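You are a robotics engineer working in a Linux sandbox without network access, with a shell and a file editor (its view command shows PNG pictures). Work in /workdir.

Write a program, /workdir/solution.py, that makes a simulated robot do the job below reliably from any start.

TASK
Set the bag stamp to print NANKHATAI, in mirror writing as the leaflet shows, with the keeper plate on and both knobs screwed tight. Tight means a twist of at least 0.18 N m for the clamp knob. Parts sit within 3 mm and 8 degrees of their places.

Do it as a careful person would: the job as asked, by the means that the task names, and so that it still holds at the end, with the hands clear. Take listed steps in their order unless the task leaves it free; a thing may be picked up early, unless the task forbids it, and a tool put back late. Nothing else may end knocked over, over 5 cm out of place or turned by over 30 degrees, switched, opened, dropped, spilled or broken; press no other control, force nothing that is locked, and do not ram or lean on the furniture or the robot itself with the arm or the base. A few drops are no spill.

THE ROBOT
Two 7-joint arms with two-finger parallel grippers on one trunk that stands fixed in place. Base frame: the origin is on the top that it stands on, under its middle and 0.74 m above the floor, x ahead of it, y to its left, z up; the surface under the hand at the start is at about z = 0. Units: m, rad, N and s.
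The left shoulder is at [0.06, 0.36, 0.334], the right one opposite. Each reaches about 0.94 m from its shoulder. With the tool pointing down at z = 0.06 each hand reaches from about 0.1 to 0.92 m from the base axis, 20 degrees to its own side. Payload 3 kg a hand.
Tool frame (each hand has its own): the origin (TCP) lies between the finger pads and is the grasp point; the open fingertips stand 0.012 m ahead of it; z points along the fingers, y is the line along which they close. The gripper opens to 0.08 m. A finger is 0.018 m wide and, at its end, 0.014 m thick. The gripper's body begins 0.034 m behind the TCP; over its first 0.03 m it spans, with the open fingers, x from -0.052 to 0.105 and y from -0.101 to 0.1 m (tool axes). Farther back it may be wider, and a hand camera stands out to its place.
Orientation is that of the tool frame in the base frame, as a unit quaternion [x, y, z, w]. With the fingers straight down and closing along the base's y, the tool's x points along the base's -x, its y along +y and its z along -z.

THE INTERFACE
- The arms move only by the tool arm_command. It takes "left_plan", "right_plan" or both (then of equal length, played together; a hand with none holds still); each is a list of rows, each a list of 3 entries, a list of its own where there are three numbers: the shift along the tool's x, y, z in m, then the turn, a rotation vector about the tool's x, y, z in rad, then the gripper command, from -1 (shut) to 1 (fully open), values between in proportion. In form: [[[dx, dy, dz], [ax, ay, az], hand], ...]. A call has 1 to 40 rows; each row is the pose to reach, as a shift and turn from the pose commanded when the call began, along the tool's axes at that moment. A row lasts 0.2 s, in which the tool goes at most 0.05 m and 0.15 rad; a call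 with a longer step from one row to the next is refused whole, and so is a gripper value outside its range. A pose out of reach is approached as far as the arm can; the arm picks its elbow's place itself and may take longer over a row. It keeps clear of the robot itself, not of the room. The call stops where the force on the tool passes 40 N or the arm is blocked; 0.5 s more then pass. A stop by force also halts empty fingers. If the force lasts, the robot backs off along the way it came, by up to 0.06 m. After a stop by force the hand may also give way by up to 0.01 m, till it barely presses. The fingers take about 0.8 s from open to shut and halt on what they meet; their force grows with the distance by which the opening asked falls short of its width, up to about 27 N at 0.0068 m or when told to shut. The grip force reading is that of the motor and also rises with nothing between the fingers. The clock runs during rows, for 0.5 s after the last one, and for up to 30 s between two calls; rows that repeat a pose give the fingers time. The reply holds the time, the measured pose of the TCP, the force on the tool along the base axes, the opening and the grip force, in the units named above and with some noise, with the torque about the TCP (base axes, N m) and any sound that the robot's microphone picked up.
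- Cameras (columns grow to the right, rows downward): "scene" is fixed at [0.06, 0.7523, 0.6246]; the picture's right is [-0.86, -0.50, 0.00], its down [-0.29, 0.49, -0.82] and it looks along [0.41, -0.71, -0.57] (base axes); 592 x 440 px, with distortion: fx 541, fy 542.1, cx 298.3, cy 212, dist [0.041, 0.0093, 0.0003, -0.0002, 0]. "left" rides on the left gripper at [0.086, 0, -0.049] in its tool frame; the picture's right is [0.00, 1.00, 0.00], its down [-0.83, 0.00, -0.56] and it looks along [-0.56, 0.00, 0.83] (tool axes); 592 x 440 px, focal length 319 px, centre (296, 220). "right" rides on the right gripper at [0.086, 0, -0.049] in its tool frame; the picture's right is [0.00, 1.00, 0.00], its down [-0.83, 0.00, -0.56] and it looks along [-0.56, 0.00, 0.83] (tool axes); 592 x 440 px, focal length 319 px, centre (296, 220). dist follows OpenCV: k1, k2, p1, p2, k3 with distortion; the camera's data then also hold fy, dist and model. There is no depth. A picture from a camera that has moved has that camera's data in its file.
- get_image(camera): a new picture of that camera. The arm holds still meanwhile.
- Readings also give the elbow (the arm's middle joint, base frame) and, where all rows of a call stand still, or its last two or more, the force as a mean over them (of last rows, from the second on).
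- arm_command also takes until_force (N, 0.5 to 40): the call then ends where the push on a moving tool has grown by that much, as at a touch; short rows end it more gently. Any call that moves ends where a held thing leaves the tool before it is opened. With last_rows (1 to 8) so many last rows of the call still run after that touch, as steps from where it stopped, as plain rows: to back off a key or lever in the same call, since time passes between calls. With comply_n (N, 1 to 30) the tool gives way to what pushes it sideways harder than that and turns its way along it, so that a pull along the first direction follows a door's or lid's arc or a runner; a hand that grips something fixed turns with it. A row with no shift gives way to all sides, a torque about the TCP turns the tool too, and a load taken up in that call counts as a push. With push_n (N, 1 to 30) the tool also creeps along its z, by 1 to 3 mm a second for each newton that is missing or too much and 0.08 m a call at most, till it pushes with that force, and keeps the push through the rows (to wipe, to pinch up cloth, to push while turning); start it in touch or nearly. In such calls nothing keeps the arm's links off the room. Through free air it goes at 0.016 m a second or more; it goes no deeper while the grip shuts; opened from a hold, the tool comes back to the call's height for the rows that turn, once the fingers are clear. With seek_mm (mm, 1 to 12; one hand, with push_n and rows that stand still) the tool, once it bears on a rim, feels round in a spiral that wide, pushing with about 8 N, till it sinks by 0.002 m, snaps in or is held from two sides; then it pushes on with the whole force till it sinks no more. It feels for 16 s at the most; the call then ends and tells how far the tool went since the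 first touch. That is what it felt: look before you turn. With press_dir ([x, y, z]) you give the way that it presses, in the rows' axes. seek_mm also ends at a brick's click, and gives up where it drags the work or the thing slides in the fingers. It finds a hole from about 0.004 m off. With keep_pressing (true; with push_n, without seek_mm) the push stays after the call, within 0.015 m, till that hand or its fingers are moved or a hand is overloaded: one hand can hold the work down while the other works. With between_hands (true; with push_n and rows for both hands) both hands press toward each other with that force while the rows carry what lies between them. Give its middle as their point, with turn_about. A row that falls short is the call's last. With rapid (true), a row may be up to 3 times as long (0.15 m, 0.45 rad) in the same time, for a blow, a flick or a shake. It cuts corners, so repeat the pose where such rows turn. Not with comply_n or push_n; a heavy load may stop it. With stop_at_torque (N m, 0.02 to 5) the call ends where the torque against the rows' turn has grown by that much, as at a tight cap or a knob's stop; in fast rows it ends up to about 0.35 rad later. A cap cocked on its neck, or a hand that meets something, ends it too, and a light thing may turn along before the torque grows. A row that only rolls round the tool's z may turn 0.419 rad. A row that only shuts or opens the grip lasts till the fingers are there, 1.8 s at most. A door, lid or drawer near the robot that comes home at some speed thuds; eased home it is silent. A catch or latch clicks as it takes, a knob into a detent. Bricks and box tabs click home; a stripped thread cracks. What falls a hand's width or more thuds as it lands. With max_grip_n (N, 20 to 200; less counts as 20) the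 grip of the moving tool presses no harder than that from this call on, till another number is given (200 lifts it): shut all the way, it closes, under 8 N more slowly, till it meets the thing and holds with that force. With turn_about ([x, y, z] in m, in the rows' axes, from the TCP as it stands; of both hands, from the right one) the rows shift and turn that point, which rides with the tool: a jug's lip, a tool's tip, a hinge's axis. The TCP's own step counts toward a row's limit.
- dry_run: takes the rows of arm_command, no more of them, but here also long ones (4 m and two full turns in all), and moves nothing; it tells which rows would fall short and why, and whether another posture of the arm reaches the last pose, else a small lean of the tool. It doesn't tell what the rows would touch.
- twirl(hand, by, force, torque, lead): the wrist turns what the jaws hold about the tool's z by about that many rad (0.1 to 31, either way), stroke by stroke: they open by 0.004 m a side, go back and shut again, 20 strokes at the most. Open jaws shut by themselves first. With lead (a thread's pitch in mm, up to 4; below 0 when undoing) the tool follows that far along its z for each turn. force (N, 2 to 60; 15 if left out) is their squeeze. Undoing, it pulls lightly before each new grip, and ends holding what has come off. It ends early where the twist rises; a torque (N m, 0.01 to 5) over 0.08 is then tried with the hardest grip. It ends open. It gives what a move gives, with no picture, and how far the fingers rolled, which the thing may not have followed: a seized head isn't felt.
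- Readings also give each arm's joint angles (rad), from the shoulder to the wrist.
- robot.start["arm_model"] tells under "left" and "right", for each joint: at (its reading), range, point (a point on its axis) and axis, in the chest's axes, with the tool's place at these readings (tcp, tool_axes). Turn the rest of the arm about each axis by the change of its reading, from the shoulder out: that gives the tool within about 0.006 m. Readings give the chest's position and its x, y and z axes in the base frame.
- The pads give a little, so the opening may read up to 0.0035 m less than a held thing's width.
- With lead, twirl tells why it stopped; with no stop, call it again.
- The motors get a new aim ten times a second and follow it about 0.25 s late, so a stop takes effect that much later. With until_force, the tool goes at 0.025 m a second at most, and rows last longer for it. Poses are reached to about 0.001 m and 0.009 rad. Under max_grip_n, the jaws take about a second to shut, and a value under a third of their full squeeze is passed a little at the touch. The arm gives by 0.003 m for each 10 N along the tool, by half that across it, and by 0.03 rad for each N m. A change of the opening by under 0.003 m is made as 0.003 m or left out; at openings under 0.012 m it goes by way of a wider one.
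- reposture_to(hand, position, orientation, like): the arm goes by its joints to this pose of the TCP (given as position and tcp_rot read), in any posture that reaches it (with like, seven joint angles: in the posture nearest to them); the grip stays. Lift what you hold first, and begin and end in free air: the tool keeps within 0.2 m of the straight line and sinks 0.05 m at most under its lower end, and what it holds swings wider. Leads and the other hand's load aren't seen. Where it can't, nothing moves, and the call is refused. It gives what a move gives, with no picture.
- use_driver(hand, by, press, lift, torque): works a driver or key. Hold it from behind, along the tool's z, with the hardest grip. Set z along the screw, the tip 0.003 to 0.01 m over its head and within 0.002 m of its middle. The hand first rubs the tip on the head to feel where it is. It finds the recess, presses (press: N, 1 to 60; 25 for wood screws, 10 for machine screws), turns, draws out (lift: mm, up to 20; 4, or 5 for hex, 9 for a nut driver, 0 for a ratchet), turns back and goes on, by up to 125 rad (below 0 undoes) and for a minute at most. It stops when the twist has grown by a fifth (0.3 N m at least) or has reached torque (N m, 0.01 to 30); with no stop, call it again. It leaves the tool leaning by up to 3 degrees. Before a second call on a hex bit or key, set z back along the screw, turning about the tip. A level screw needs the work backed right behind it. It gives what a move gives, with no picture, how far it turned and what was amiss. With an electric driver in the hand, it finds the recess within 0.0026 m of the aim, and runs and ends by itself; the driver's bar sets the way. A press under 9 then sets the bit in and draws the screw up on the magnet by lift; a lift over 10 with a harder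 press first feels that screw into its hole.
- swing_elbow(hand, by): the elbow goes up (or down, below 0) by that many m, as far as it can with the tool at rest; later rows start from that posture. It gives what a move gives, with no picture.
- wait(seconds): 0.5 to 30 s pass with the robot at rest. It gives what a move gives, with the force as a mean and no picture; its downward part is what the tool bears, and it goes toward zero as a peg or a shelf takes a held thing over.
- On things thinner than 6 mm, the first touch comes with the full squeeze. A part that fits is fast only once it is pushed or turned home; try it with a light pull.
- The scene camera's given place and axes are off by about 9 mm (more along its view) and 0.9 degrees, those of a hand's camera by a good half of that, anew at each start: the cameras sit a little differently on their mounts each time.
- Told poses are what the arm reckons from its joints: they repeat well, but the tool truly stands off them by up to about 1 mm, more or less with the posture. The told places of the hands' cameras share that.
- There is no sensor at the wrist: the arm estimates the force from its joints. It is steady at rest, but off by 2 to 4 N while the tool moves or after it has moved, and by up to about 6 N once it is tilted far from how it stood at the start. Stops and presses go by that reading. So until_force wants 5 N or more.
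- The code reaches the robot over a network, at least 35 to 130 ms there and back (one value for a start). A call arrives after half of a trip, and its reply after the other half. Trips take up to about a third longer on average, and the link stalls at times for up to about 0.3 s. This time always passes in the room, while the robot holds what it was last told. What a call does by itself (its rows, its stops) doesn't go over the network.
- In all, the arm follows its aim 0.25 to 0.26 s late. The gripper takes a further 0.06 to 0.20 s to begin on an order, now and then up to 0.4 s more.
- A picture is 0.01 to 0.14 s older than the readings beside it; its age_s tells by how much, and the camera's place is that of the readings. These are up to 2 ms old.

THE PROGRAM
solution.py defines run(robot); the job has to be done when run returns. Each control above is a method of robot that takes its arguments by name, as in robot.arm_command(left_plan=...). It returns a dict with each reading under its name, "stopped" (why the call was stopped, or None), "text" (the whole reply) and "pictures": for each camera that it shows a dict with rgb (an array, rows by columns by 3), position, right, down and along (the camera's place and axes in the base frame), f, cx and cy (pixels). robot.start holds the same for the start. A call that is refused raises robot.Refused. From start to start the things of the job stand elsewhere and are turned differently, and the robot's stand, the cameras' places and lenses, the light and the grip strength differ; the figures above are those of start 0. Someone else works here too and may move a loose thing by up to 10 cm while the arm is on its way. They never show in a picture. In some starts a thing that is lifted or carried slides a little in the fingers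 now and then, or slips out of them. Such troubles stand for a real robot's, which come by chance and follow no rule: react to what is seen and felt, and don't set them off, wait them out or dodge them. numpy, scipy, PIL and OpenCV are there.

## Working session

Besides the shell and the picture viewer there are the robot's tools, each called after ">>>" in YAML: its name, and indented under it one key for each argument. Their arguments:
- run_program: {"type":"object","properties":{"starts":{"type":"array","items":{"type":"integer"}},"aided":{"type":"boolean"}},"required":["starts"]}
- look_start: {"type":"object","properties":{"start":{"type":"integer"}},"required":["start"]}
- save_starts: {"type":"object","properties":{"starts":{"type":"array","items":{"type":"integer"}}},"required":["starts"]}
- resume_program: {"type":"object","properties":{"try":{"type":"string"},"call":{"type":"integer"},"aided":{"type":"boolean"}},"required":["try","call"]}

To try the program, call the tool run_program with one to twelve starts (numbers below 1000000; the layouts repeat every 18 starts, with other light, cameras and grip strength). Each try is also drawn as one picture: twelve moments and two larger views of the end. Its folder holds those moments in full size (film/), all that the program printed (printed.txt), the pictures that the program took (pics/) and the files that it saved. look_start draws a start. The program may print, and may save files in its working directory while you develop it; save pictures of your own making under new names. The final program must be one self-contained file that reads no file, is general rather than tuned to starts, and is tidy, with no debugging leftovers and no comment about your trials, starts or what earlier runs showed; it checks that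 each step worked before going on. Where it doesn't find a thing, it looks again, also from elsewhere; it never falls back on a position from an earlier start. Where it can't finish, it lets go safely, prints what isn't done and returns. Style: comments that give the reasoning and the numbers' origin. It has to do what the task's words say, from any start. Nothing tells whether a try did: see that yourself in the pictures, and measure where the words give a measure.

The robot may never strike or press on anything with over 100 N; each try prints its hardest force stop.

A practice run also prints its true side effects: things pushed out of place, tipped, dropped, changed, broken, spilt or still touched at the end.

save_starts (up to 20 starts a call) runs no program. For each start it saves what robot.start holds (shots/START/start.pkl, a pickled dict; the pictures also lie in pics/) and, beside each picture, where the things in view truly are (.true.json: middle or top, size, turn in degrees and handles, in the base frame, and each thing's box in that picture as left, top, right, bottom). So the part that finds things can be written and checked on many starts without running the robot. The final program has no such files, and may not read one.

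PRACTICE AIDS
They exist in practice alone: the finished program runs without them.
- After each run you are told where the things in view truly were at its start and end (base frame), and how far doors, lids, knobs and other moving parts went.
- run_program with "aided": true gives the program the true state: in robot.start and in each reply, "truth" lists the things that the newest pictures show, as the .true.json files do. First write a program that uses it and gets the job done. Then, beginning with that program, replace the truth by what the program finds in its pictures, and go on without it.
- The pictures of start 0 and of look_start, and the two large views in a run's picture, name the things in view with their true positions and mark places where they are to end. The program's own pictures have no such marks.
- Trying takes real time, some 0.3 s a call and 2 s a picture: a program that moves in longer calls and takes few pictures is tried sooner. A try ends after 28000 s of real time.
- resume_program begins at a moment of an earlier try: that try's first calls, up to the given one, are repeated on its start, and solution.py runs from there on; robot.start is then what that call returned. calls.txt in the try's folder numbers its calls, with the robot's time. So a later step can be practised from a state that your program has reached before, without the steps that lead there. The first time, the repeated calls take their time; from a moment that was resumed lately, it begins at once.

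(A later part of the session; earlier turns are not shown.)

```bash
cd /workdir && cat dev/p1_motion.py
```

```text
import itertools
from dataclasses import dataclass, field

import cv2
import numpy as np
from scipy import ndimage
from scipy.spatial.transform import Rotation

MM = 1e-3
DEG = np.pi / 180


class Trouble(Exception):
    """A step did not work out; the caller looks again and retries, or gives up."""


# ----------------------------------------------------------------------------------------------
# Poses and boxes
# ----------------------------------------------------------------------------------------------

def rot(axis, angle):
    """Rotation matrices about the x (0), y (1) or z (2) axis, for one angle or an array."""
    angle = np.asarray(angle, float)
    i, j = (axis + 1) % 3, (axis + 2) % 3
    R = np.zeros(angle.shape + (3, 3))
    R[..., axis, axis] = 1
    R[..., i, i] = R[..., j, j] = np.cos(angle)
    R[..., j, i] = np.sin(angle)
    R[..., i, j] = -R[..., j, i]
    return R


def pose(p=(0, 0, 0), R=np.eye(3)):
    """4 x 4 poses from positions and rotation matrices."""
    p, R = np.asarray(p, float), np.asarray(R, float)
    T = np.zeros(np.broadcast_shapes(p.shape[:-1], R.shape[:-2]) + (4, 4))
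    T[..., :3, :3], T[..., :3, 3], T[..., 3, 3] = R, p, 1
    return T


def shift(x=0.0, y=0.0, z=0.0):
    return pose((x, y, z))


def spin(axis, angle):
    return pose(R=rot(axis, angle))


def flat(x, y, z, yaw):
    return pose((x, y, z), rot(2, yaw))


def twist(v):
    """The pose for six numbers: a shift and a rotation vector."""
    return pose(v[:3], cv2.Rodrigues(np.asarray(v[3:6], float))[0])


def rotvec(R):
    return Rotation.from_matrix(R[..., :3, :3]).as_rotvec()


def inv(T):
    return np.linalg.inv(T)


def carry(T, points):
    """Points given in the frame T, in the frame that T is given in."""
    return np.asarray(points, float) @ T[:3, :3].T + T[:3, 3]


def norm(v):
    return np.linalg.norm(v, axis=-1)


def apart(A, B):
    """Distance and angle between two poses."""
    return norm(A[:3, 3] - B[:3, 3]), norm(rotvec(inv(A) @ B))


def between(A, B, part):
    """The pose that part of the way from A to B."""
    return shift(*(B - A)[:3, 3] * part) @ A @ twist(np.r_[0, 0, 0, rotvec(inv(A) @ B) * part])


def yaw_of(T):
    return np.arctan2(T[1, 0], T[0, 0])


def wrap(angle):
    return (angle + np.pi) % (2 * np.pi) - np.pi


DOWN = spin(1, np.pi)  # the tool with its fingers straight down, its camera nearest the robot


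@dataclass
class Boxes:
    """A set of oriented boxes: the poses of their middles and their half sizes."""
    T: np.ndarray
    half: np.ndarray

    @staticmethod
    def mm(*spans):
        """Boxes from (x0, x1, y0, y1, z0, z1) in millimetres."""
        s = np.array(spans, float).reshape(-1, 3, 2) * MM
        return Boxes(pose(s.mean(2)), np.abs(s[..., 1] - s[..., 0]) / 2)

    def at(self, T):
        """The boxes carried to one pose, or copies of them at each of several."""
        moved = np.reshape(T, (-1, 1, 4, 4)) @ self.T
        return Boxes(moved.reshape(-1, 4, 4), np.tile(self.half, (len(moved), 1)))

    def __add__(self, other):
        return Boxes(np.concatenate([self.T, other.T]), np.concatenate([self.half, other.half]))

    def local(self, points):
        """Points in the axes of every box: (points, boxes, 3)."""
        R, c = self.T[:, :3, :3], self.T[:, :3, 3]
        return np.tensordot(points, R, ([-1], [1])) - np.einsum("bi,bij->bj", c, R)

    def distance(self, points):
        """From each point to the nearest box; below zero inside one."""
        d = np.abs(self.local(points)) - self.half
        return (norm(np.maximum(d, 0)) + np.minimum(d.max(-1), 0)).min(-1, initial=1.0)

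    def gaps(self, other, enough=0.03):
        """From each box to the nearest of the others, by separating axes, up to `enough`."""
        out = np.full(len(self.T), enough)
        beyond = np.maximum(np.abs(other.local(self.T[:, :3, 3])) - other.half, 0)
        i, j = np.nonzero(norm(beyond) < norm(self.half)[:, None] + enough)
        A, B = self.T[i, :3, :3].swapaxes(1, 2), other.T[j, :3, :3].swapaxes(1, 2)
        crossed = np.cross(A[:, :, None], B[:, None]).reshape(-1, 9, 3)
        axes = np.concatenate([A, B, crossed / np.maximum(norm(crossed), 1e-6)[..., None]], 1)
        reach = (np.abs(axes @ A.swapaxes(1, 2)) @ self.half[i, :, None]
                 + np.abs(axes @ B.swapaxes(1, 2)) @ other.half[j, :, None])
        gap = (np.abs(axes @ (self.T[i, :3, 3:] - other.T[j, :3, 3:])) - reach)[..., 0]
        np.minimum.at(out, i, np.where(norm(axes) > 0.5, gap, -1).max(1, initial=-1))
        return out

    def hide(self, eye, points):
        """Which points have a box between them and the eye."""
        a, b = self.local(eye[None]), self.local(points)
        d = np.where(np.abs(b - a) < 1e-9, 1e-9, b - a)
        t0, t1 = (-self.half - a) / d, (self.half - a) / d
        enter, leave = np.minimum(t0, t1).max(-1), np.maximum(t0, t1).min(-1)
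        return ((enter < leave) & (leave > 0) & (enter < 1)).any(1)


NOTHING = Boxes(np.zeros((0, 4, 4)), np.zeros((0, 3)))
TABLE = Boxes.mm((-500, 1500, -1500, 1500, -200, 0))


# ----------------------------------------------------------------------------------------------
# The arms
# ----------------------------------------------------------------------------------------------

# The hand in tool axes: the spans that the robot's description gives, split into palm, rear box,
# camera stalk and camera as one hand's camera shows the other hand.
PALM = (Boxes.mm((-22, 22, -102, 102, -64, -34), (-32, 32, -104, 104, -150, -64),
                 (-52, -20, -19, 19, -85, -46), (30, 95, -7, 7, -100, -66))
        + Boxes.mm((-15, 15, -15, 15, -15, 15)).at(shift(0.1, 0, -0.067) @ spin(1, -34 * DEG)))

# Links, from arm_model: shoulder to elbow, elbow to wrist and wrist to TCP, each in its own axes.
UPPER_ARM, FOREARM, WRIST = np.array([[0.0825, 0, 0.316], [-0.0825, 0, 0.384], [-0.088, 0, 0.207]])

# Balls that cover the links: the joint whose frame carries each, its middle and radius in mm.
BALLS = np.array([
    (0, -10, 0, -290, 85), (0, 0, 0, -200, 65), (0, 0, 0, -120, 68), (1, 0, -65, 0, 68),
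    (1, 0, 65, 0, 68), (2, 0, 0, 100, 72), (2, 0, 0, 190, 66), (3, 45, 30, 270, 66),
    (4, 0, 52, 0, 62), (4, 0, -52, 0, 62), (4, -82, 0, 90, 66), (4, -82, 0, 170, 62),
    (5, 0, 60, -150, 48), (5, 0, 85, -80, 42), (5, 0, 75, 0, 58), (5, 0, 0, 0, 58),
    (7, 0, 0, -225, 58), (7, 0, 0, -175, 52), (7, 0, 0, -130, 50)], float)
FIRST_FREE_BALL = 6   # the ones before it belong to the column, which stands on the table
HAND_BALLS = np.array([(0, y, z, 38) for y in (-75, -25, 25, 75) for z in (-60, -110)]
                      + [(100, 0, -67, 26), (-35, 0, -65, 26), (0, 0, -10, 35)], float) * MM


def fingers(opening):
    """The two fingers: a tip 18 mm wide and 15 mm thick, and a stem that bends outward."""
    h = opening / 2 / MM
    return Boxes.mm(*[(-x, x, s * (h + y0), s * (h + y1), z0, z1) for s in (-1, 1)
                      for x, y0, y1, z0, z1 in ((9, 0, 15, -10, 12), (10, 5, 21, -17, -10),
                                                (11, 10, 27, -34, -17))])


class Chain:
    """One arm's kinematics. Its joints turn about z, y, z, y, z, y, z; the left one's z are reversed."""

    def __init__(self, model, chest):
        self.shoulder = np.add(chest, model["point"][0])
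        side = np.sign(model["axis"][0][2])
        self.sign = np.array([side, 1, side, 1, side, 1, side])
        self.low, self.high = np.array(model["range"]).T

    def frames(self, q):
        """The frames of the column and of the seven links, the last at the TCP: (8, ..., 4, 4)."""
        u = np.asarray(q) * self.sign
        out = [pose(self.shoulder, rot(2, np.zeros(u.shape[:-1])))]
        for k in range(7):
            link = {3: UPPER_ARM, 4: FOREARM, 6: WRIST}.get(k, (0, 0, 0))
            out.append(out[-1] @ pose(link, rot(2 - k % 2, u[..., k])))
        return np.array(out)

    def tool(self, q):
        return self.frames(q)[7]

    def balls(self, q):
        """Middles and radii of the balls round the links, then of those round the hand."""
        F = self.frames(np.reshape(q, (-1, 7)))
        joint = np.r_[BALLS[:, 0].astype(int), [7] * len(HAND_BALLS)]
        ball = np.vstack([BALLS[:, 1:] * MM, HAND_BALLS])
        middles = np.einsum("bnij,bj->nbi", F[joint, :, :3, :3], ball[:, :3])
        return middles + F[joint, :, :3, 3].swapaxes(0, 1), ball[:, 3]

    def solve(self, T, count=150):
        """All postures that reach T: the last joint is stepped through, the rest follow from it."""
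        u7 = np.linspace(self.low[6], self.high[6], count) * self.sign[6]
        R6 = T[:3, :3] @ rot(2, -u7)
        wrist = T[:3, 3] - R6 @ WRIST - self.shoulder
        bend = np.arctan2(UPPER_ARM[0], UPPER_ARM[2]) - np.arctan2(FOREARM[0], FOREARM[2])
        a, b = norm(UPPER_ARM), norm(FOREARM)
        out = []
        with np.errstate(invalid="ignore", divide="ignore"):
            u4 = bend + np.arccos((norm(wrist) ** 2 - a * a - b * b) / (2 * a * b))
            seen4 = rot(1, -u4) @ UPPER_ARM + FOREARM       # the wrist in the forearm's axes
            seen6 = np.einsum("nji,nj->ni", R6, wrist)      # and in those of the sixth link
            first = np.arcsin(-seen6[:, 1] / seen4[:, 0])
            for u5 in (first, wrap(np.pi - first)):
                u6 = (np.arctan2(seen4[:, 0] * np.cos(u5), seen4[:, 2])
                      - np.arctan2(seen6[:, 0], seen6[:, 2]))
                R3 = R6 @ rot(1, -u6) @ rot(2, -u5) @ rot(1, -u4)
                for s in (1, -1):
                    out.append(np.stack([np.arctan2(s * R3[:, 1, 2], s * R3[:, 0, 2]),
                                         s * np.arccos(R3[:, 2, 2]),
                                         np.arctan2(s * R3[:, 2, 1], -s * R3[:, 2, 0]),
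                                         u4, u5, wrap(u6), u7], 1))
            q = np.vstack(out) * self.sign
            return q[self.slack(q) > 0.04]

    def follow(self, q, A, B):
        """Takes postures from pose A to B by the least joint motion; tells which ones get there."""
        distance, angle = apart(A, B)
        count = int(max(distance / 0.04, angle / 0.3)) + 1
        for k in np.r_[np.arange(1, count + 1) / count, 1, 1]:
            F, T = self.frames(q), between(A, B, k)
            axes = np.stack([F[j + 1, :, :3, 2 - j % 2] * self.sign[j] for j in range(7)], 2)
            arms = (F[7, :, :3, 3] - F[1:, :, :3, 3]).transpose(1, 2, 0)
            J = np.concatenate([np.cross(axes, arms, axis=1), axes], 1)
            error = np.c_[T[:3, 3] - F[7, :, :3, 3], rotvec(T @ inv(F[7]))]
            Jt = J.swapaxes(1, 2)
            q = q + (Jt @ np.linalg.solve(J @ Jt + 1e-4 * np.eye(6), error[..., None]))[..., 0]
        return q, (norm(error) < 0.003) & (self.slack(q) > 0.02)

    def slack(self, q):
        """How far the tightest joint is from its end, in rad."""
        return np.minimum(q - self.low, self.high - q).min(-1)


class Arm:
    """Plans and makes one arm's moves. `scene` gives what stands in the way."""

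    def __init__(self, robot, name, scene):
        self.robot, self.name, self.scene = robot, name, scene
        self.chain = Chain(robot.start["arm_model"][name], robot.start["chest position"])
        self.other = None
        self.opening = 0.08     # as commanded
        self.load = NOTHING     # what the hand holds, in tool axes
        self.read(robot.start)
        self.aim = self.T       # as commanded: rows count from here

    def read(self, reply):
        get = lambda key: np.array(reply[f"{self.name}_{key}"], float)
        self.T = pose(get("position"), Rotation.from_quat(get("tcp_rot")).as_matrix())
        self.q, self.force = get("joint angles"), get("wrist_force")
        self.width = float(get("grip_width"))
        return reply

    # Planning

    def hand_gap(self, poses, opening, obstacles):
        """The least room round the hand at each pose."""
        hand = PALM + fingers(opening)
        return hand.at(poses).gaps(obstacles).reshape(-1, len(hand.T)).min(1)

    def link_gap(self, q, obstacles, other_q=None):
        """The least room between the links and the obstacles, the other arm and the own column."""
        middles, radii = self.chain.balls(q)
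        free = slice(FIRST_FREE_BALL, len(BALLS))
        room = (obstacles.distance(middles[:, free]) - radii[free]).min(1)
        theirs, _ = self.other.chain.balls(self.other.q if other_q is None else other_q)
        across = norm(middles[:, FIRST_FREE_BALL:, None] - theirs[0]) - radii
        room = np.minimum(room, (across - radii[FIRST_FREE_BALL:, None]).min((1, 2)) - 0.01)
        wrist, column = slice(12, None), slice(0, FIRST_FREE_BALL + 1)
        own = norm(middles[:, wrist, None] - middles[:, None, column]) - radii[column]
        return np.minimum(room, (own - radii[wrist, None]).min((1, 2)))

    def postures(self, poses, obstacles, other_q=None):
        """Postures for the first pose from which the others follow without a jump, with costs.

        The cost grows near a joint's end, near the stretched arm, near things and with the elbow
        low; the sum is taken at the worst of the poses.
        """
        start = q = self.chain.solve(poses[0])
        cost = np.zeros(len(q))
        for k, T in enumerate(poses):
            if k and len(q):
                q, followed = self.chain.follow(q, poses[k - 1], T)
                start, q, cost = start[followed], q[followed], cost[followed]
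            if not len(q):
                break
            room = self.link_gap(q, obstacles, other_q)
            here = (8 * np.maximum(0.35 - self.chain.slack(q), 0) + 3 * np.maximum(1.0 - q[:, 3], 0)
                    + 60 * np.maximum(0.035 - room, 0) + 0.25 * np.abs(q[:, [2, 4]]).sum(1)
                    + 4 * np.maximum(0.5 - self.chain.frames(q)[4, :, 2, 3], 0))
            keep = room > 0.003
            start, q, cost = start[keep], q[keep], np.maximum(cost, here)[keep]
        return start, cost

    def ranked(self, poses, obstacles, other_q=None, near=None):
        """The same postures, best first, counting also the way to them from `near`."""
        q, cost = self.postures(poses, obstacles, other_q)
        way = np.abs(q - (self.q if near is None else near))
        cost = cost + 0.25 * way[:, :6].sum(1) + 0.1 * way[:, 6]
        order = np.argsort(cost)
        return q[order], cost[order]

    def path_room(self, q, obstacles):
        """Room at each posture of a path, for links, hand and load."""
        poses = self.chain.tool(q)
        room = np.minimum(self.link_gap(q, obstacles) + 0.01,
                          self.hand_gap(poses, max(self.opening, self.width), obstacles))
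        if len(self.load.T):
            gaps = self.load.at(poses).gaps(obstacles)
            room = np.minimum(room, gaps.reshape(len(q), -1).min(1))
        return room

    def route(self, goal, obstacles):
        """Postures to pass on the way to the goal, joined by straight moves of the joints."""
        ends = np.array([self.q, goal])
        end_room, end_points = self.path_room(ends, obstacles), self.chain.tool(ends)[:, :3, 3]

        def free(a, b):
            # 20 mm of room are asked on the way, less only where an end itself has less.
            q = np.linspace(a, b, int(np.abs(b - a).max() / 0.03) + 2)
            away = norm(self.chain.tool(q)[:, None, :3, 3] - end_points)
            asked = np.minimum((end_room - 0.002 + 0.15 * away).min(1), 0.02)
            return (self.path_room(q, obstacles) >= asked).all()

        def raised(q, by):
            found = self.chain.solve(shift(z=by) @ self.chain.tool(q))
            return found[np.abs(found - q).max(1).argmin()] if len(found) else q

        if free(self.q, goal):
            return [goal]
        for by in (0.04, 0.09, 0.16):
            a, b = raised(self.q, by), raised(goal, by)
            for path in ([a, goal], [b, goal], [a, b, goal]):
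                if all(free(*leg) for leg in zip([self.q] + path, path)):
                    return path
        # Failing that, two trees of random postures grow from the ends until they meet.
        random = np.random.default_rng(0)
        trees = [[[end]] + [[end, up] for up in (raised(end, 0.05), raised(end, 0.12))
                            if free(end, up)] for end in ends]
        for attempt in range(300):
            mine, theirs = trees[attempt % 2], trees[1 - attempt % 2]
            wish = random.uniform(0, 1) * (goal - self.q) + self.q + random.normal(0, 0.6, 7)
            wish = np.clip(wish, self.chain.low + 0.1, self.chain.high - 0.1)
            branch = min(mine, key=lambda path: norm(path[-1] - wish))
            wish = branch[-1] + (wish - branch[-1]) * min(1, 1.0 / norm(wish - branch[-1]))
            if not free(branch[-1], wish):
                continue
            mine.append(branch + [wish])
            meets = min(theirs, key=lambda path: norm(path[-1] - wish))
            if free(wish, meets[-1]):
                path = (mine[-1] + meets[::-1])[::-1 if attempt % 2 else 1]
                short = [path[0]]
                while len(path) > 1:
                    k = next((k for k in range(len(path) - 1, 1, -1) if free(path[0], path[k])), 1)
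                    path = path[k:]
                    short.append(path[0])
                return short[1:]
        return None

    # Moving

    def reposture(self, q):
        """Goes straight in the joints, in legs that stay within what reposture_to allows."""
        points = self.chain.tool(np.linspace(self.q, q, 13))[:, :3, 3]
        strays = norm(points - np.linspace(points[0], points[-1], 13)).max()
        if strays > 0.12 or points[:, 2].min() < points[[0, -1], 2].min() - 0.03:
            self.reposture((self.q + q) / 2)
            return self.reposture(q)
        T = self.chain.tool(q)
        try:
            reply = self.read(self.robot.reposture_to(
                hand=self.name, position=T[:3, 3].tolist(), like=q.tolist(),
                orientation=Rotation.from_matrix(T[:3, :3]).as_quat().tolist()))
        except self.robot.Refused as refusal:
            raise Trouble(f"the {self.name} arm can't take a posture: {refusal}")
        if not self.arrive(T) or reply["stopped"]:
            raise Trouble(f"the {self.name} arm was stopped on its way: {reply['stopped']}")

    def arrive(self, T):
        """Notes the commanded pose: T if the tool got there, else where the tool stands."""
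        distance, angle = apart(self.T, T)
        there = distance < 0.003 and angle < 0.03
        self.aim = T if there else self.T
        return there

    def go(self, poses, obstacles=None):
        """Travels to the first pose, in a posture that also suits the others."""
        obstacles = self.scene.obstacles() if obstacles is None else obstacles
        found, _ = self.ranked(poses, obstacles)
        problem = Trouble(f"the {self.name} arm finds no way to {poses[0][:3, 3].round(3)}")
        for _ in range(3):
            if not len(found):
                break
            path = self.route(found[0], obstacles)
            try:
                for q in path or []:
                    self.reposture(q)
                if path and (len(poses) == 1 or self.reaches(poses[1:])):
                    return
            except Trouble as trouble:
                problem = trouble
            found = found[np.abs(found - found[0]).max(1) > 0.4]
        raise problem

    def rows(self, poses):
        hand = float(np.clip(self.opening / 0.04 - 1, -1, 1))
        steps = inv(self.aim) @ np.array(poses)
        return [[S[:3, 3].tolist(), rotvec(S).tolist(), hand] for S in steps]

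    def reaches(self, poses):
        """Whether the robot itself finds these poses in reach from where the arm stands."""
        reply = self.robot.dry_run(**{f"{self.name}_plan": self.rows(poses)})
        return "fall short" not in reply["text"]

    def move(self, *targets, step=0.025, rest=0, **options):
        """Moves the tool in straight lines. Returns why the call was stopped, or None."""
        poses = [self.aim]
        for T in targets:
            A, (distance, angle) = poses[-1], apart(poses[-1], T)
            count = max(1, int(np.ceil(max(distance / step, angle / 0.12))))
            poses += [between(A, T, k / count) for k in range(1, count + 1)]
        poses = poses[1:] + poses[-1:] * rest
        for first in range(0, len(poses), 40):
            part = poses[first:first + 40]
            reply = self.read(self.robot.arm_command(**{f"{self.name}_plan": self.rows(part)},
                                                     **options))
            if reply["stopped"]:
                self.aim = self.T
                return reply["stopped"]
            if not self.arrive(part[-1]):
                return "fell short"
        return None

    def glide(self, *targets, **options):
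        """A move through free air, which nothing should stop."""
        stopped = self.move(*targets, **options)
        if stopped:
            raise Trouble(f"the {self.name} arm stopped: {stopped}")

    def grip(self, opening, **options):
        """Sets the fingers and returns the width they come to."""
        self.opening = opening
        self.move(self.aim, **options)
        return self.width
```

```bash
cd /workdir && cat dev/p2_vision.py
```

```text
# ----------------------------------------------------------------------------------------------
# Pictures
# ----------------------------------------------------------------------------------------------

# Where the hand camera is said to sit; its axes are the picture's right, down and along.
CAMERA_LEAN = 34.2 * DEG
MOUNT = shift(0.086, 0, -0.0485) @ spin(1, -CAMERA_LEAN) @ spin(2, np.pi / 2)


def ramp(x, zero, one):
    return np.clip((x - zero) / (one - zero), 0, 1).astype(np.float32)


def blur(image, sigma):
    return cv2.GaussianBlur(image, (0, 0), sigma)


def sample(image, px):
    """The image at these (column, row) places, interpolated."""
    px = np.asarray(px, np.float32)
    grid = px.reshape(len(px), -1, 2)
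    out = cv2.remap(image, grid, None, cv2.INTER_LINEAR, borderMode=cv2.BORDER_REPLICATE)
    return out.reshape(px.shape[:-1] + image.shape[2:])


def fixed(px):
    """Pixel places in sixteenths, as OpenCV draws them."""
    return np.clip(np.rint(px * 16), -1e6, 1e6).astype(np.int32)


def fill_hull(image, px, value):
    cv2.fillConvexPoly(image, cv2.convexHull(fixed(px)), value, shift=4)


class Camera:
    """What is learnt about a hand camera: where it really sits, and how it shows the table's wood."""

    def __init__(self):
        self.mount = MOUNT
        self.wood = None


class View:
    """A picture of a hand camera, with maps of how much each pixel looks like each material.

    The maps come from the ratios green/red and blue/green, counted from those of the wood, since
    ratios hardly change with shade. In logs, grey things lie at (0.21, 0.33), the green board at
    (0.55, 0.09), brass at (-0.03, -0.75) and the blocks' cream at (0.10, 0.08). Sunlight shifts
    all of them by up to 0.07, so cream is counted from the wood close by.
    """

    def __init__(self, picture, camera, in_hand):
        self.camera, self.f = camera, picture["f"]
        self.centre = np.array([picture["cx"], picture["cy"]]) - 0.5
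        axes = np.column_stack([picture[k] for k in ("right", "down", "along")])
        self.tool = pose(picture["position"], Rotation.from_matrix(axes).as_matrix()) @ inv(MOUNT)
        self.in_hand = Boxes(in_hand.T, in_hand.half + 0.001).at(self.tool)
        self.rgb = blur(picture["rgb"].astype(np.float32), 0.6) + 2
        self.size = np.array(self.rgb.shape[1::-1])
        r, g, b = np.log(blur(self.rgb, 0.6)).transpose(2, 0, 1)
        u, v = g - r, b - g
        if camera.wood is None:
            wood = (u < -0.1) & (u > -0.6) & (v < -0.2) & (v > -0.7)
            camera.wood = np.median(u[wood]), np.median(v[wood])
        u, v = u - camera.wood[0], v - camera.wood[1]
        red = ramp(u, -0.2, -0.6)
        wood = (np.abs(u) < 0.1) & (np.abs(v) < 0.15)
        light = g - np.median(g[wood] if wood.mean() > 0.03 else g)
        # An opening wider than a block takes the blocks off the wood.
        filled = np.where(blur((u < -0.1).astype(np.float32), 2) > 0.03, 1, blur(u, 2))
        ground = ndimage.grey_opening(filled, 75).clip(-0.1, 0.04)
        grey = ramp(v, 0.08, 0.22) * ramp(u, 0.0, 0.1) * ramp(u, 0.46, 0.36)
        self.maps = {
            "wood": wood.astype(np.float32),
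            "grey": grey,
            "dark": grey * ramp(light, -0.1, -0.4),
            "green": ramp(u - 0.62 * v, 0.15, 0.35) * ramp(u, 0.2, 0.4),
            "brass": ramp(v, -0.25, -0.55) * ramp(u, -0.35, -0.2),
            "cream": ramp(u - ground, 0.02, 0.06) * ramp(u + v, 0.46, 0.32),
            "red": red,
        }

    @property
    def T(self):
        return self.tool @ self.camera.mount

    @property
    def eye(self):
        return self.T[:3, 3]

    def depth(self, points):
        return (points - self.eye) @ self.T[:3, 2]

    def project(self, points):
        T = self.T
        p = (points - T[:3, 3]) @ T[:3, :3]
        return p[..., :2] / np.maximum(p[..., 2:], 1e-3) * self.f + self.centre

    def on_plane(self, px, z):
        """Where the rays through these pixels meet the level z."""
        px = np.asarray(px, float)
        rays = np.concatenate([(px - self.centre) / self.f, np.ones_like(px[..., :1])], -1)
        rays = rays @ self.T[:3, :3].T
        return self.eye + rays * (z - self.eye[2]) / np.minimum(rays[..., 2:], -1e-3)

    def shows(self, points, hidden=NOTHING, margin=3):
        """Which points lie in the picture, and not behind the hand or those boxes."""
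        px = self.project(points)
        inside = ((px > margin) & (px < self.size - 1 - margin)).all(-1)
        return inside & ~(self.in_hand + hidden).hide(self.eye, points)

    def steepness(self, point):
        """The sine of the angle at which the camera looks down on the point."""
        return (self.eye[2] - point[2]) / norm(self.eye - point)


# ----------------------------------------------------------------------------------------------
# The shapes of the things, in mm as measured in calibrated pictures; z = 0 is their underside
# ----------------------------------------------------------------------------------------------

@dataclass
class Edges:
    """Points along a shape's edges.

    Each has the edge's direction, the normal of the face that it bounds, the normal of a face that
    must be turned away for it to count (or zero), and the map that is high on its face and low
    beside it ("" for any contrast).
    """
    points: np.ndarray
    along: np.ndarray
    normal: np.ndarray
    averted: np.ndarray
    cue: np.ndarray

    @staticmethod
    def line(a, b, normal, cue="", averted=(0, 0, 0), spacing=2.5):
        """From a to b, which runs counterclockwise round the face; corners are left out."""
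        a, b = np.array(a, float), np.array(b, float)
        count = max(1, round(norm(b - a) / spacing))
        points = a + np.outer((np.arange(count) + 0.5) / count, b - a)
        each = lambda v: np.tile(np.array(v, float), (count, 1))
        return Edges(points * MM, each((b - a) / norm(b - a)), each(normal), each(averted),
                     np.full(count, cue, object))

    @staticmethod
    def face(corners, cue="", spacing=2.5):
        """Round a flat face whose corners are given counterclockwise."""
        corners = np.array(corners, float)
        normal = np.cross(corners, np.roll(corners, -1, 0)).sum(0)
        return Edges.join(Edges.line(a, b, normal / norm(normal), cue, spacing=spacing)
                          for a, b in zip(corners, np.roll(corners, -1, 0)))

    @staticmethod
    def prism(outline, z0, z1, cue, spacing=2.5):
        """Where an upright prism of one colour stands out: its top or bottom edge, by the view."""
        lines, up = [], np.array([0, 0, 1.0])
        for a, b in zip(outline, np.roll(outline, -1, 0)):
            wall = np.cross(np.r_[b - a, 0], up) / norm(b - a)
            for p, q, z, normal, averted in ((a, b, z1, up, wall), (b, a, z1, wall, up),
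                                             (a, b, z0, wall, -up)):
                lines.append(Edges.line((*p, z), (*q, z), normal, cue, averted, spacing))
        return Edges.join(lines)

    @staticmethod
    def join(parts):
        return Edges(*map(np.concatenate, zip(*(vars(part).values() for part in parts))))

    def __add__(self, other):
        return Edges.join([self, other])

    def turned(self):
        """The same edges after half a turn about z."""
        vectors = (self.points, self.along, self.normal, self.averted)
        return Edges(*(v * [-1, -1, 1] for v in vectors), self.cue)


@dataclass
class Shape:
    """Edges to fit, boxes to keep clear of, and convex parts to paint in the colour `cue`.

    A block also has its letter's outlines. `mark` is the point that a blob of colour gives away.
    """
    edges: Edges
    solid: Boxes
    cue: str = ""
    parts: list = field(default_factory=list)
    glyph: list = field(default_factory=list)
    mark: tuple = (0, 0, 0)

    @property
    def corners(self):
        return np.vstack(self.parts)

    def middle(self, T):
        return carry(T, self.solid.T[:, :3, 3].mean(0))

    def rest(self, T, level):
        """The pose T, raised or lowered till the shape touches that level."""
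        return shift(z=level - carry(T, self.corners)[:, 2].min()) @ T


def oblong(x, y):
    return np.array([(-x, -y), (x, -y), (x, y), (-x, y)], float)


def circle(radius, count=24):
    angles = np.arange(count) * 2 * np.pi / count
    return radius * np.c_[np.cos(angles), np.sin(angles)]


def raised(outline, z):
    return np.c_[outline, np.full(len(outline), z)]


def solid_of(*layers):
    """The corners of a convex part, from pairs of an outline and its height."""
    return np.vstack([raised(outline, z) for outline, z in layers]) * MM


WORD = "NANKHATAI"
TYPE_HEIGHT, BODY_TOP, FOOT_TOP = 31, 28, 10

# The mirrored letters as seen from above with their tops toward +y; holes run clockwise.
GLYPHS = {
    "N": [[(-6, -8), (-3.3, -8), (3.4, 1.8), (3.4, -8), (6, -8), (6, 8), (3.3, 8), (-3.4, -1.8),
           (-3.4, 8), (-6, 8)]],
    "A": [[(-6, -8), (-3.3, -8), (-2.2, -4), (2.2, -4), (3.3, -8), (6, -8), (6, -6.7), (1.3, 8),
           (-1.3, 8), (-6, -6.7)], [(-1.3, -1.4), (0, 2), (1.3, -1.4)]],
    "K": [[(-6, 5.3), (0.8, -0.3), (-6, -6), (-6, -8), (-3.3, -8), (3.4, -2.7), (3.4, -8), (6, -8),
           (6, 8), (3.4, 8), (3.4, 2.5), (-3.3, 8), (-6, 8)]],
    "H": [[(-6, -8), (-3.4, -8), (-3.4, -1.3), (3.4, -1.3), (3.4, -8), (6, -8), (6, 8), (3.4, 8),
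           (3.4, 1.3), (-3.4, 1.3), (-3.4, 8), (-6, 8)]],
    "T": [[(-1.3, -8), (1.3, -8), (1.3, 5.5), (6, 5.5), (6, 8), (-6, 8), (-6, 5.5), (-1.3, 5.5)]],
    "I": [oblong(1.3, 8)],
    "L": [[(-6, -8), (6, -8), (6, 8), (3.4, 8), (3.4, -5.5), (-6, -5.5)]],
    "E": [[(-6, -8), (6, -8), (6, 8), (-6, 8), (-6, 5.5), (3.4, 5.5), (3.4, 1.3), (-4, 1.3),
           (-4, -1.3), (3.4, -1.3), (3.4, -5.5), (-6, -5.5)]],
}
SAME_UPSIDE_DOWN = "NHI"
HALF_TURN = spin(2, np.pi)


def block_shape(glyph):
    """A block: a foot 14 x 24 with a chamfer below, a body 14 x 19 with a bevel, and the letter."""
    profile = [(-12, 1.5), (12, 1.5), (12, 10), (9.5, 10), (9.5, 27), (-9.5, 27), (-9.5, 10), (-12, 10)]
    half = Edges.face([(7, y, z) for y, z in profile])
    for y, z0, z1 in ((12, 1.5, 10), (9.5, 10, 27)):
        half += Edges.face([(7, y, z0), (-7, y, z0), (-7, y, z1), (7, y, z1)])
    half += Edges.line((7, 12, 10), (-7, 12, 10), (0, 0, 1), averted=(0, 1, 0))
    edges = half + half.turned() + Edges.face(raised(oblong(5.5, 10.5)[::-1], 0))
    glyph = [np.array(outline, float) for outline in glyph]
    for outline in glyph:
        edges += Edges.prism(outline, BODY_TOP, TYPE_HEIGHT, "red", 2.0)
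    parts = [solid_of((oblong(5.5, 10.5), 0), (oblong(7, 12), 1.5), (oblong(7, 12), FOOT_TOP)),
             solid_of((oblong(7, 9.5), FOOT_TOP), (oblong(7, 9.5), 27), (oblong(6, 8.5), BODY_TOP))]
    solid = Boxes.mm((-7, 7, -12, 12, 0, FOOT_TOP), (-7, 7, -9.5, 9.5, FOOT_TOP, TYPE_HEIGHT))
    return Shape(edges, solid, "cream", parts, glyph, (0, 0, 0.0295))


BLOCKS = {letter: block_shape(glyph) for letter, glyph in GLYPHS.items()}
BLANK = block_shape([])     # a block whose letter is not known

KNOB_TOP = 12
KNOB = Shape(Edges.prism(circle(13), 0, KNOB_TOP, "grey", 2.0)
             + Edges.face(raised(circle(3.3, 10), KNOB_TOP)),
             Boxes.mm((-12.5, 12.5, -5, 5, 0, KNOB_TOP)).at(spin(2, np.arange(4) * np.pi / 4)),
             "dark", [solid_of((circle(13), 0), (circle(13), KNOB_TOP))], mark=(0, 0, 0.006))

# The holder has nine pockets 18 mm apart and 10 mm deep between bevelled dividers, and two studs.
HOLDER_TOP, POCKET_FLOOR, PITCH, STUD_X, STUD_TOP = 18, 8, 18, 115, 33
HOLDER = Shape(Edges.face(raised(oblong(133, 26), HOLDER_TOP), "grey", 3.0),
               Boxes.mm((-133, 133, -26, 26, 0, HOLDER_TOP),
                        *[(x - 3, x + 3, -3, 3, HOLDER_TOP, STUD_TOP) for x in (-STUD_X, STUD_X)]))
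DIVIDERS = Edges.join(Edges.line((x + dx, -10, z), (x + dx, 10, z), normal, spacing=4.0)
                      for x in (np.arange(8) - 3.5) * PITCH
                      for dx, z, normal in ((0.5, 18, (0, 0, 1)), (1.5, 17, (0.7, 0, 0.7))))
POCKETS = Shape(HOLDER.edges + DIVIDERS + DIVIDERS.turned(), NOTHING)

PLATE_TOP = 4
PLATE = Shape(Edges.prism(oblong(133, 21), 0, PLATE_TOP, "brass", 3.0)
              + Edges.prism(oblong(80.2, 10.3)[::-1], 0, PLATE_TOP, "brass", 2.0),
              Boxes.mm(*[(x0 * s, x1 * s, y0 * s, y1 * s, 0, PLATE_TOP) for s in (-1, 1)
                         for x0, x1, y0, y1 in ((-133, 133, 10.5, 21), (80.5, 133, -10.5, 10.5))]))
RESTS = Boxes.mm(*[(x - 5, x + 5, -30, 30, -12, 0) for x in (-70, 70)])   # under the plate at first

MAT = Shape(Edges.prism(oblong(110, 110), 0, 8, "grey", 5.0), Boxes.mm((-110, 110, -110, 110, 0, 8)))
BOARD = Shape(Edges.prism(oblong(140, 85), 0, 8, "green", 5.0), Boxes.mm((-140, 140, -85, 85, 0, 8)))

# The leaflet is an A3 sheet that leans back by 27 degrees from its foot line, which runs along y.
LEAFLET = Shape(Edges.face([(0, 210, 0), (0, -210, 0), (135, -210, 265), (135, 210, 265)], "grey", 5.0),
                Boxes.mm((0.5, 12, -211, 211, 0, 298)).at(spin(1, 27 * DEG))
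                + Boxes.mm((70, 195, -211, 211, 0, 130)))


# ----------------------------------------------------------------------------------------------
# Fitting a shape's edges to pictures
# ----------------------------------------------------------------------------------------------

def find_edges(view, edges, T, reach, hidden):
    """Looks up to `reach` pixels to both sides of each visible edge point for the edge.

    Returns the points' indices, the places found, the directions looked in, and how many points
    should have been visible. Far off, the material's map guides; close by, colour steps are sharper.
    """
    points = carry(T, edges.points)
    sight = (view.eye - points) / norm(view.eye - points)[:, None]
    own = sight @ T[:3, :3]
    index = np.flatnonzero((np.sum(own * edges.normal, 1) > 0.12) & (np.sum(own * edges.averted, 1) < 0.08))
    index = index[view.shows(points[index] + 0.002 * sight[index], hidden)]
    if not len(index):
        return index, np.zeros((0, 2)), np.zeros((0, 2)), 0
    px = view.project(points[index])
    tangent = view.project(points[index] + 1e-4 * edges.along[index] @ T[:3, :3].T) - px
    tangent /= np.maximum(norm(tangent), 1e-9)[:, None]
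    outward = np.c_[-tangent[:, 1], tangent[:, 0]]
    offsets = np.arange(-reach - 1.5, reach + 1.6, 0.5)
    places = (px[:, None, None] + offsets[:, None, None] * outward[:, None, None]
              + np.array([-1.5, 0, 1.5])[:, None] * tangent[:, None, None])
    colour = sample(view.rgb, places).mean(2)
    step = norm(colour[:, 4:] - colour[:, :-4]) / (norm(colour.mean(1))[:, None] + 30)
    for cue in set(edges.cue[index]) - {""}:
        these = edges.cue[index] == cue
        level = sample(view.maps[cue], places[these]).mean(2)
        fall = np.maximum(level[:, :-4] - level[:, 4:], 0)
        step[these] = fall * 0.3 if reach > 3 else step[these] * (0.15 + fall)
    offsets = offsets[2:-2]
    peak = (step[:, 1:-1] >= step[:, :-2]) & (step[:, 1:-1] > step[:, 2:])
    liked = step[:, 1:-1] * peak * np.exp(-0.5 * (offsets[1:-1] / (reach + 0.5)) ** 2)
    k, rows = liked.argmax(1) + 1, np.arange(len(index))
    left, top, right = step[rows, k - 1], step[rows, k], step[rows, k + 1]
    found = offsets[k] + 0.25 * (right - left) / np.maximum(2 * top - left - right, 1e-9)
    good = liked.max(1) > 0.025
    return index[good], (px + found[:, None] * outward)[good], outward[good], len(index)


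def fit_edges(views, shape, place, spread, reaches, others=NOTHING):
    """Robust least squares over a few numbers, all starting at 0, that place a shape in pictures.

    place(numbers) gives the shape's pose, or one for each view; spread tells how far off each
    number may be; others are further boxes that hide edges. Returns the numbers, the share of the
    visible edge points that found their edge, and how many did.
    """
    spread = np.asarray(spread, float)
    poses = lambda x: np.broadcast_to(place(x), (len(views), 4, 4))
    x = np.zeros(len(spread))
    for reach in reaches:
        # The shape's own boxes are shrunk a little, so that they don't hide their own edges.
        inner = Boxes(shape.solid.T, shape.solid.half - 0.001)
        found = [find_edges(view, shape.edges, T, reach, inner.at(T) + others)
                 for view, T in zip(views, poses(x))]

        def misses(x):
            return np.concatenate([
                np.sum((view.project(carry(T, shape.edges.points[index])) - px) * outward, 1)
                for view, T, (index, px, outward, _) in zip(views, poses(x), found)])

        miss = misses(x)
        J = np.column_stack([(misses(x + d) - miss) / 1e-3 for d in np.diag(spread * 1e-3)])
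        change = np.zeros(len(x))
        for scale in np.maximum(reach * np.array([1, 0.5, 0.3, 0.2, 0.2]), 0.5):
            # Neighbouring points err alike, so each counts as good to 1.5 px against the spread.
            weight = 1 / (1 + ((miss + J @ change) / scale) ** 2) ** 2 / 1.5 ** 2
            change = -np.linalg.solve(J.T * weight @ J + np.eye(len(x)), J.T * weight @ miss + x / spread)
        x = x + change * spread
    hits = int(np.sum(np.abs(misses(x)) < 1.0))
    return x, hits / max(sum(f[3] for f in found), 1), hits


def fit_level(views, shape, T, reaches, others=NOTHING, spread=(0.008, 0.008, 0.0002, 0.1)):
    """Fits a shape that may slide and turn on its support. Returns the pose, share and hits."""
    about = shift(*shape.middle(T))
    place = lambda x: about @ flat(*x) @ inv(about) @ T
    x, share, hits = fit_edges(views, shape, place, spread, reaches, others)
    return place(x), share, hits


def calibrate(camera, views, T):
    """Finds where the camera sits, and the holder with it, from views of it from all sides."""
    for reach in (20, 14, 8, 5, 3, 2, 2):
        def place(x):
            mount = camera.mount @ twist(x[:6])
            return [view.T @ inv(view.tool @ mount) @ T @ flat(*x[6:]) for view in views]

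        spread = [0.008] * 3 + [0.015] * 3 + [0.006, 0.006, 1e-5, 0.04]
        x, share, _ = fit_edges(views, HOLDER, place, spread, [reach])
        camera.mount, T = camera.mount @ twist(x[:6]), T @ flat(*x[6:])
    return T, share


# ----------------------------------------------------------------------------------------------
# Finding large things in a map of the table
# ----------------------------------------------------------------------------------------------

CELL = 0.004
GRID = np.stack(np.meshgrid(np.arange(0.06, 0.74, CELL), np.arange(-0.68, 0.72, CELL), indexing="ij"), -1)


def table_map(views, cue, z):
    """A map on the level z from above: 1 where the material is, -1 where not, 0 where unseen."""
    points = raised(GRID.reshape(-1, 2), z)
    total, weights = np.zeros(len(points)), np.full(len(points), 1e-9)
    for view in views:
        weight = view.shows(points) / norm(points - view.eye) ** 6
        px = view.project(points).reshape(GRID.shape)
        total += weight * (2 * sample(blur(view.maps[cue], 1.2), px).ravel() - 1)
        weights += weight
    return (total / weights).reshape(GRID.shape[:2]).astype(np.float32)


def match_map(image, inside, border, yaws):
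    """The place and turn at which the map is high in one rectangle and low in the rest of a larger.

    Both are (x0, x1, y0, y1) in mm. Returns x, y, yaw and a score that is 1 for a perfect match.
    """
    half = int(np.hypot(np.abs(border[:2]).max(), np.abs(border[2:]).max()) * MM / CELL) + 1
    offsets = (np.indices((2 * half + 1,) * 2).transpose(1, 2, 0) - half) * CELL / MM
    best = (0, 0, 0, -1)
    for yaw in yaws:
        x, y = (offsets @ rot(2, yaw)[:2, :2]).transpose(2, 0, 1)
        core, whole = ((x > a) & (x < b) & (y > c) & (y < d) for a, b, c, d in (inside, border))
        kernel = (core / core.sum() - (whole & ~core) / (whole & ~core).sum()) / 2
        score = cv2.filter2D(image, -1, kernel, borderType=cv2.BORDER_CONSTANT)
        if score.max() > best[3]:
            best = (*GRID[np.unravel_index(score.argmax(), score.shape)], yaw, score.max())
    return best


def find_oblong(views, shape, cue, x, y, z):
    """A thing of one colour with these half sizes and its top at z (mm), or None."""
    *place, yaw, score = match_map(table_map(views, cue, z * MM), (-x, x, -y, y),
                                   (-x - 14, x + 14, -y - 14, y + 14), np.arange(0, 180, 3) * DEG)
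    top = shape.edges.points[:, 2].max()
    return flat(*place, z * MM - top, yaw) if score > 0.4 else None


def find_leaflet(views):
    """The leaflet's foot line: paper behind it, and none before it or to its sides."""
    x, y, yaw, score = match_map(table_map(views, "grey", 0), (0, 50, -212, 212),
                                 (-24, 50, -260, 260), np.arange(-21, 22, 3) * DEG)
    return flat(x, y, 0, yaw) if score > 0.4 else None


# ----------------------------------------------------------------------------------------------
# Finding blocks and knobs by painting them
# ----------------------------------------------------------------------------------------------

LETTER_WEIGHT = 2.5     # red is told more surely than cream, whose sides take on the wood's colour


class Patch:
    """A square of a view round a point, `half` mm to each side, at `fine` pixels to the mm.

    `body` and `letter` tell for each pixel how it speaks for (1) or against (-1) the shape's colour
    and red; both are 0 outside the picture and behind the hand.
    """

    def __init__(self, view, point, cue, half, fine):
        self.view, self.size = view, int(2 * half * fine)
        self.scale = fine * view.depth(point) / MM / view.f
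        self.origin = view.project(point) - self.size / 2 / self.scale
        px = self.origin + np.stack(np.meshgrid(*[np.arange(self.size)] * 2), -1) / self.scale
        self.seen = ((px > 0) & (px < view.size - 1)).all(-1).astype(np.float32)
        for T, box in zip(view.in_hand.T, view.in_hand.half):
            corners = carry(T, box * np.array(list(itertools.product((-1, 1), repeat=3))))
            fill_hull(self.seen, self.project(corners), 0)
        self.body, self.letter = ((2 * sample(view.maps[c], px) - 1) * self.seen for c in (cue, "red"))

    def project(self, points):
        return (self.view.project(points) - self.origin) * self.scale

    def paint(self, shape, T):
        """An image that is 1 on the shape's body and 2 on its letter."""
        image = np.zeros((self.size, self.size), np.uint8)

        def letter():
            for z in np.linspace(BODY_TOP, TYPE_HEIGHT, 3):
                outlines = [self.project(carry(T, raised(line, z) * MM)) for line in shape.glyph]
                cv2.fillPoly(image, [fixed(px) for px in outlines], 2, shift=4)

        faces_camera = carry(inv(T), self.view.eye)[2] > BODY_TOP * MM
        if shape.glyph and not faces_camera:
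            letter()
        for part in shape.parts:
            fill_hull(image, self.project(carry(T, part)), 1)
        if shape.glyph and faces_camera:
            letter()
        return image

    def evidence(self, shape, T):
        """The sum of what speaks for the shape there, what it could be at most, and the seen share."""
        image = self.paint(shape, T)
        body, letter = image == 1, image == 2
        total = self.body[body].sum() + LETTER_WEIGHT * self.letter[letter].sum()
        most = self.seen[body].sum() + LETTER_WEIGHT * self.seen[letter].sum()
        return np.array([total, most + 1, self.seen[image > 0].sum() / max((image > 0).sum(), 1)])


ANY_LETTER = block_shape([oblong(5, 7)])

# How a thing may lie, and whether it then leans on something. A block stands, lies on its broad
# side, or on its narrow side with the letter 8 degrees down, as its foot is the wider part.
BLOCK_LIES = ([(np.eye(4), False), (spin(1, np.pi / 2), False), (spin(0, 98 * DEG), False),
               (spin(0, np.pi), False)]
              + [(spin(axis, angle * DEG), True) for axis in (0, 1) for angle in (25, 62, 118)]
              + [(spin(1, np.pi / 2) @ spin(2, angle * DEG), True) for angle in (-28, 28)])
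KNOB_LIES = [(np.eye(4), False), (spin(0, np.pi / 2), False), (spin(0, 20 * DEG), True),
             (spin(0, 40 * DEG), True)]


def guess_poses(view, px, shape, level):
    """For each way that the thing at this blob may lie, the turn and place that match best."""
    is_block = shape is not KNOB
    patch = Patch(view, view.on_plane(px, level + 0.015), shape.cue, 46 if is_block else 34, 0.8)
    # An unknown letter covers about half of its field, so red there is a gain and cream no loss.
    letter = np.maximum(patch.letter * LETTER_WEIGHT, np.minimum(patch.body, 0))
    steps = np.array(list(itertools.product(range(-7, 8), repeat=2)))
    moved = np.array([np.roll([patch.body, letter], -step, (2, 1)).ravel() for step in steps])
    guesses = []
    for lie, leans in BLOCK_LIES if is_block else KNOB_LIES:
        poses, paintings = [], []
        for yaw in np.arange(0, 360, 10 if is_block else 30) * DEG:
            T = shape.rest(spin(2, yaw) @ lie, level)
            mark = carry(T, shape.mark)
            poses.append(shift(*view.on_plane(px, mark[2]) - mark) @ T)
            image = patch.paint(shape, poses[-1])
            paintings.append(np.ravel([image == 1, image == 2]))
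        scores = np.array(paintings, np.float32) @ moved.T
        k, step = np.unravel_index(scores.argmax(), scores.shape)
        mark = carry(poses[k], shape.mark)
        T = shift(*view.on_plane(px + steps[step] / patch.scale, mark[2]) - mark) @ poses[k]
        guesses.append((scores.max(), T, leans))
    return sorted(guesses, key=lambda guess: -guess[0])


def fit_lying(views, shape, T, level, leans, reaches, others=NOTHING):
    """Fits a small thing that touches the level; only a leaning one may change its tilt."""
    about, tilt = shift(*shape.middle(T)), 0.2 if leans else 1e-4
    place = lambda x: shape.rest(about @ twist(np.r_[x[:2], 0, x[2:]]) @ inv(about) @ T, level)
    x, share, hits = fit_edges(views, shape, place, [0.003, 0.003, tilt, tilt, 0.15], reaches, others)
    return place(x), share, hits


def read_letter(patches, T):
    """The letter that explains the red best, the block's pose with that letter's top toward +y,
    and by how much it beats the next best reading, as a share of its area."""
    readings = []
    for letter, shape in BLOCKS.items():
        for turned in [T] if letter in SAME_UPSIDE_DOWN else [T, T @ HALF_TURN]:
            reds = [(patch.paint(shape, turned) == 2, patch.letter) for patch in patches]
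            readings.append((sum(red[mask].sum() for mask, red in reds),
                             sum(mask.sum() for mask, _ in reds), letter, turned))
    readings.sort(key=lambda reading: -reading[0])
    (best, area, letter, turned), second = readings[0], readings[1][0]
    return letter, turned, (best - second) / max(area, 1)
```

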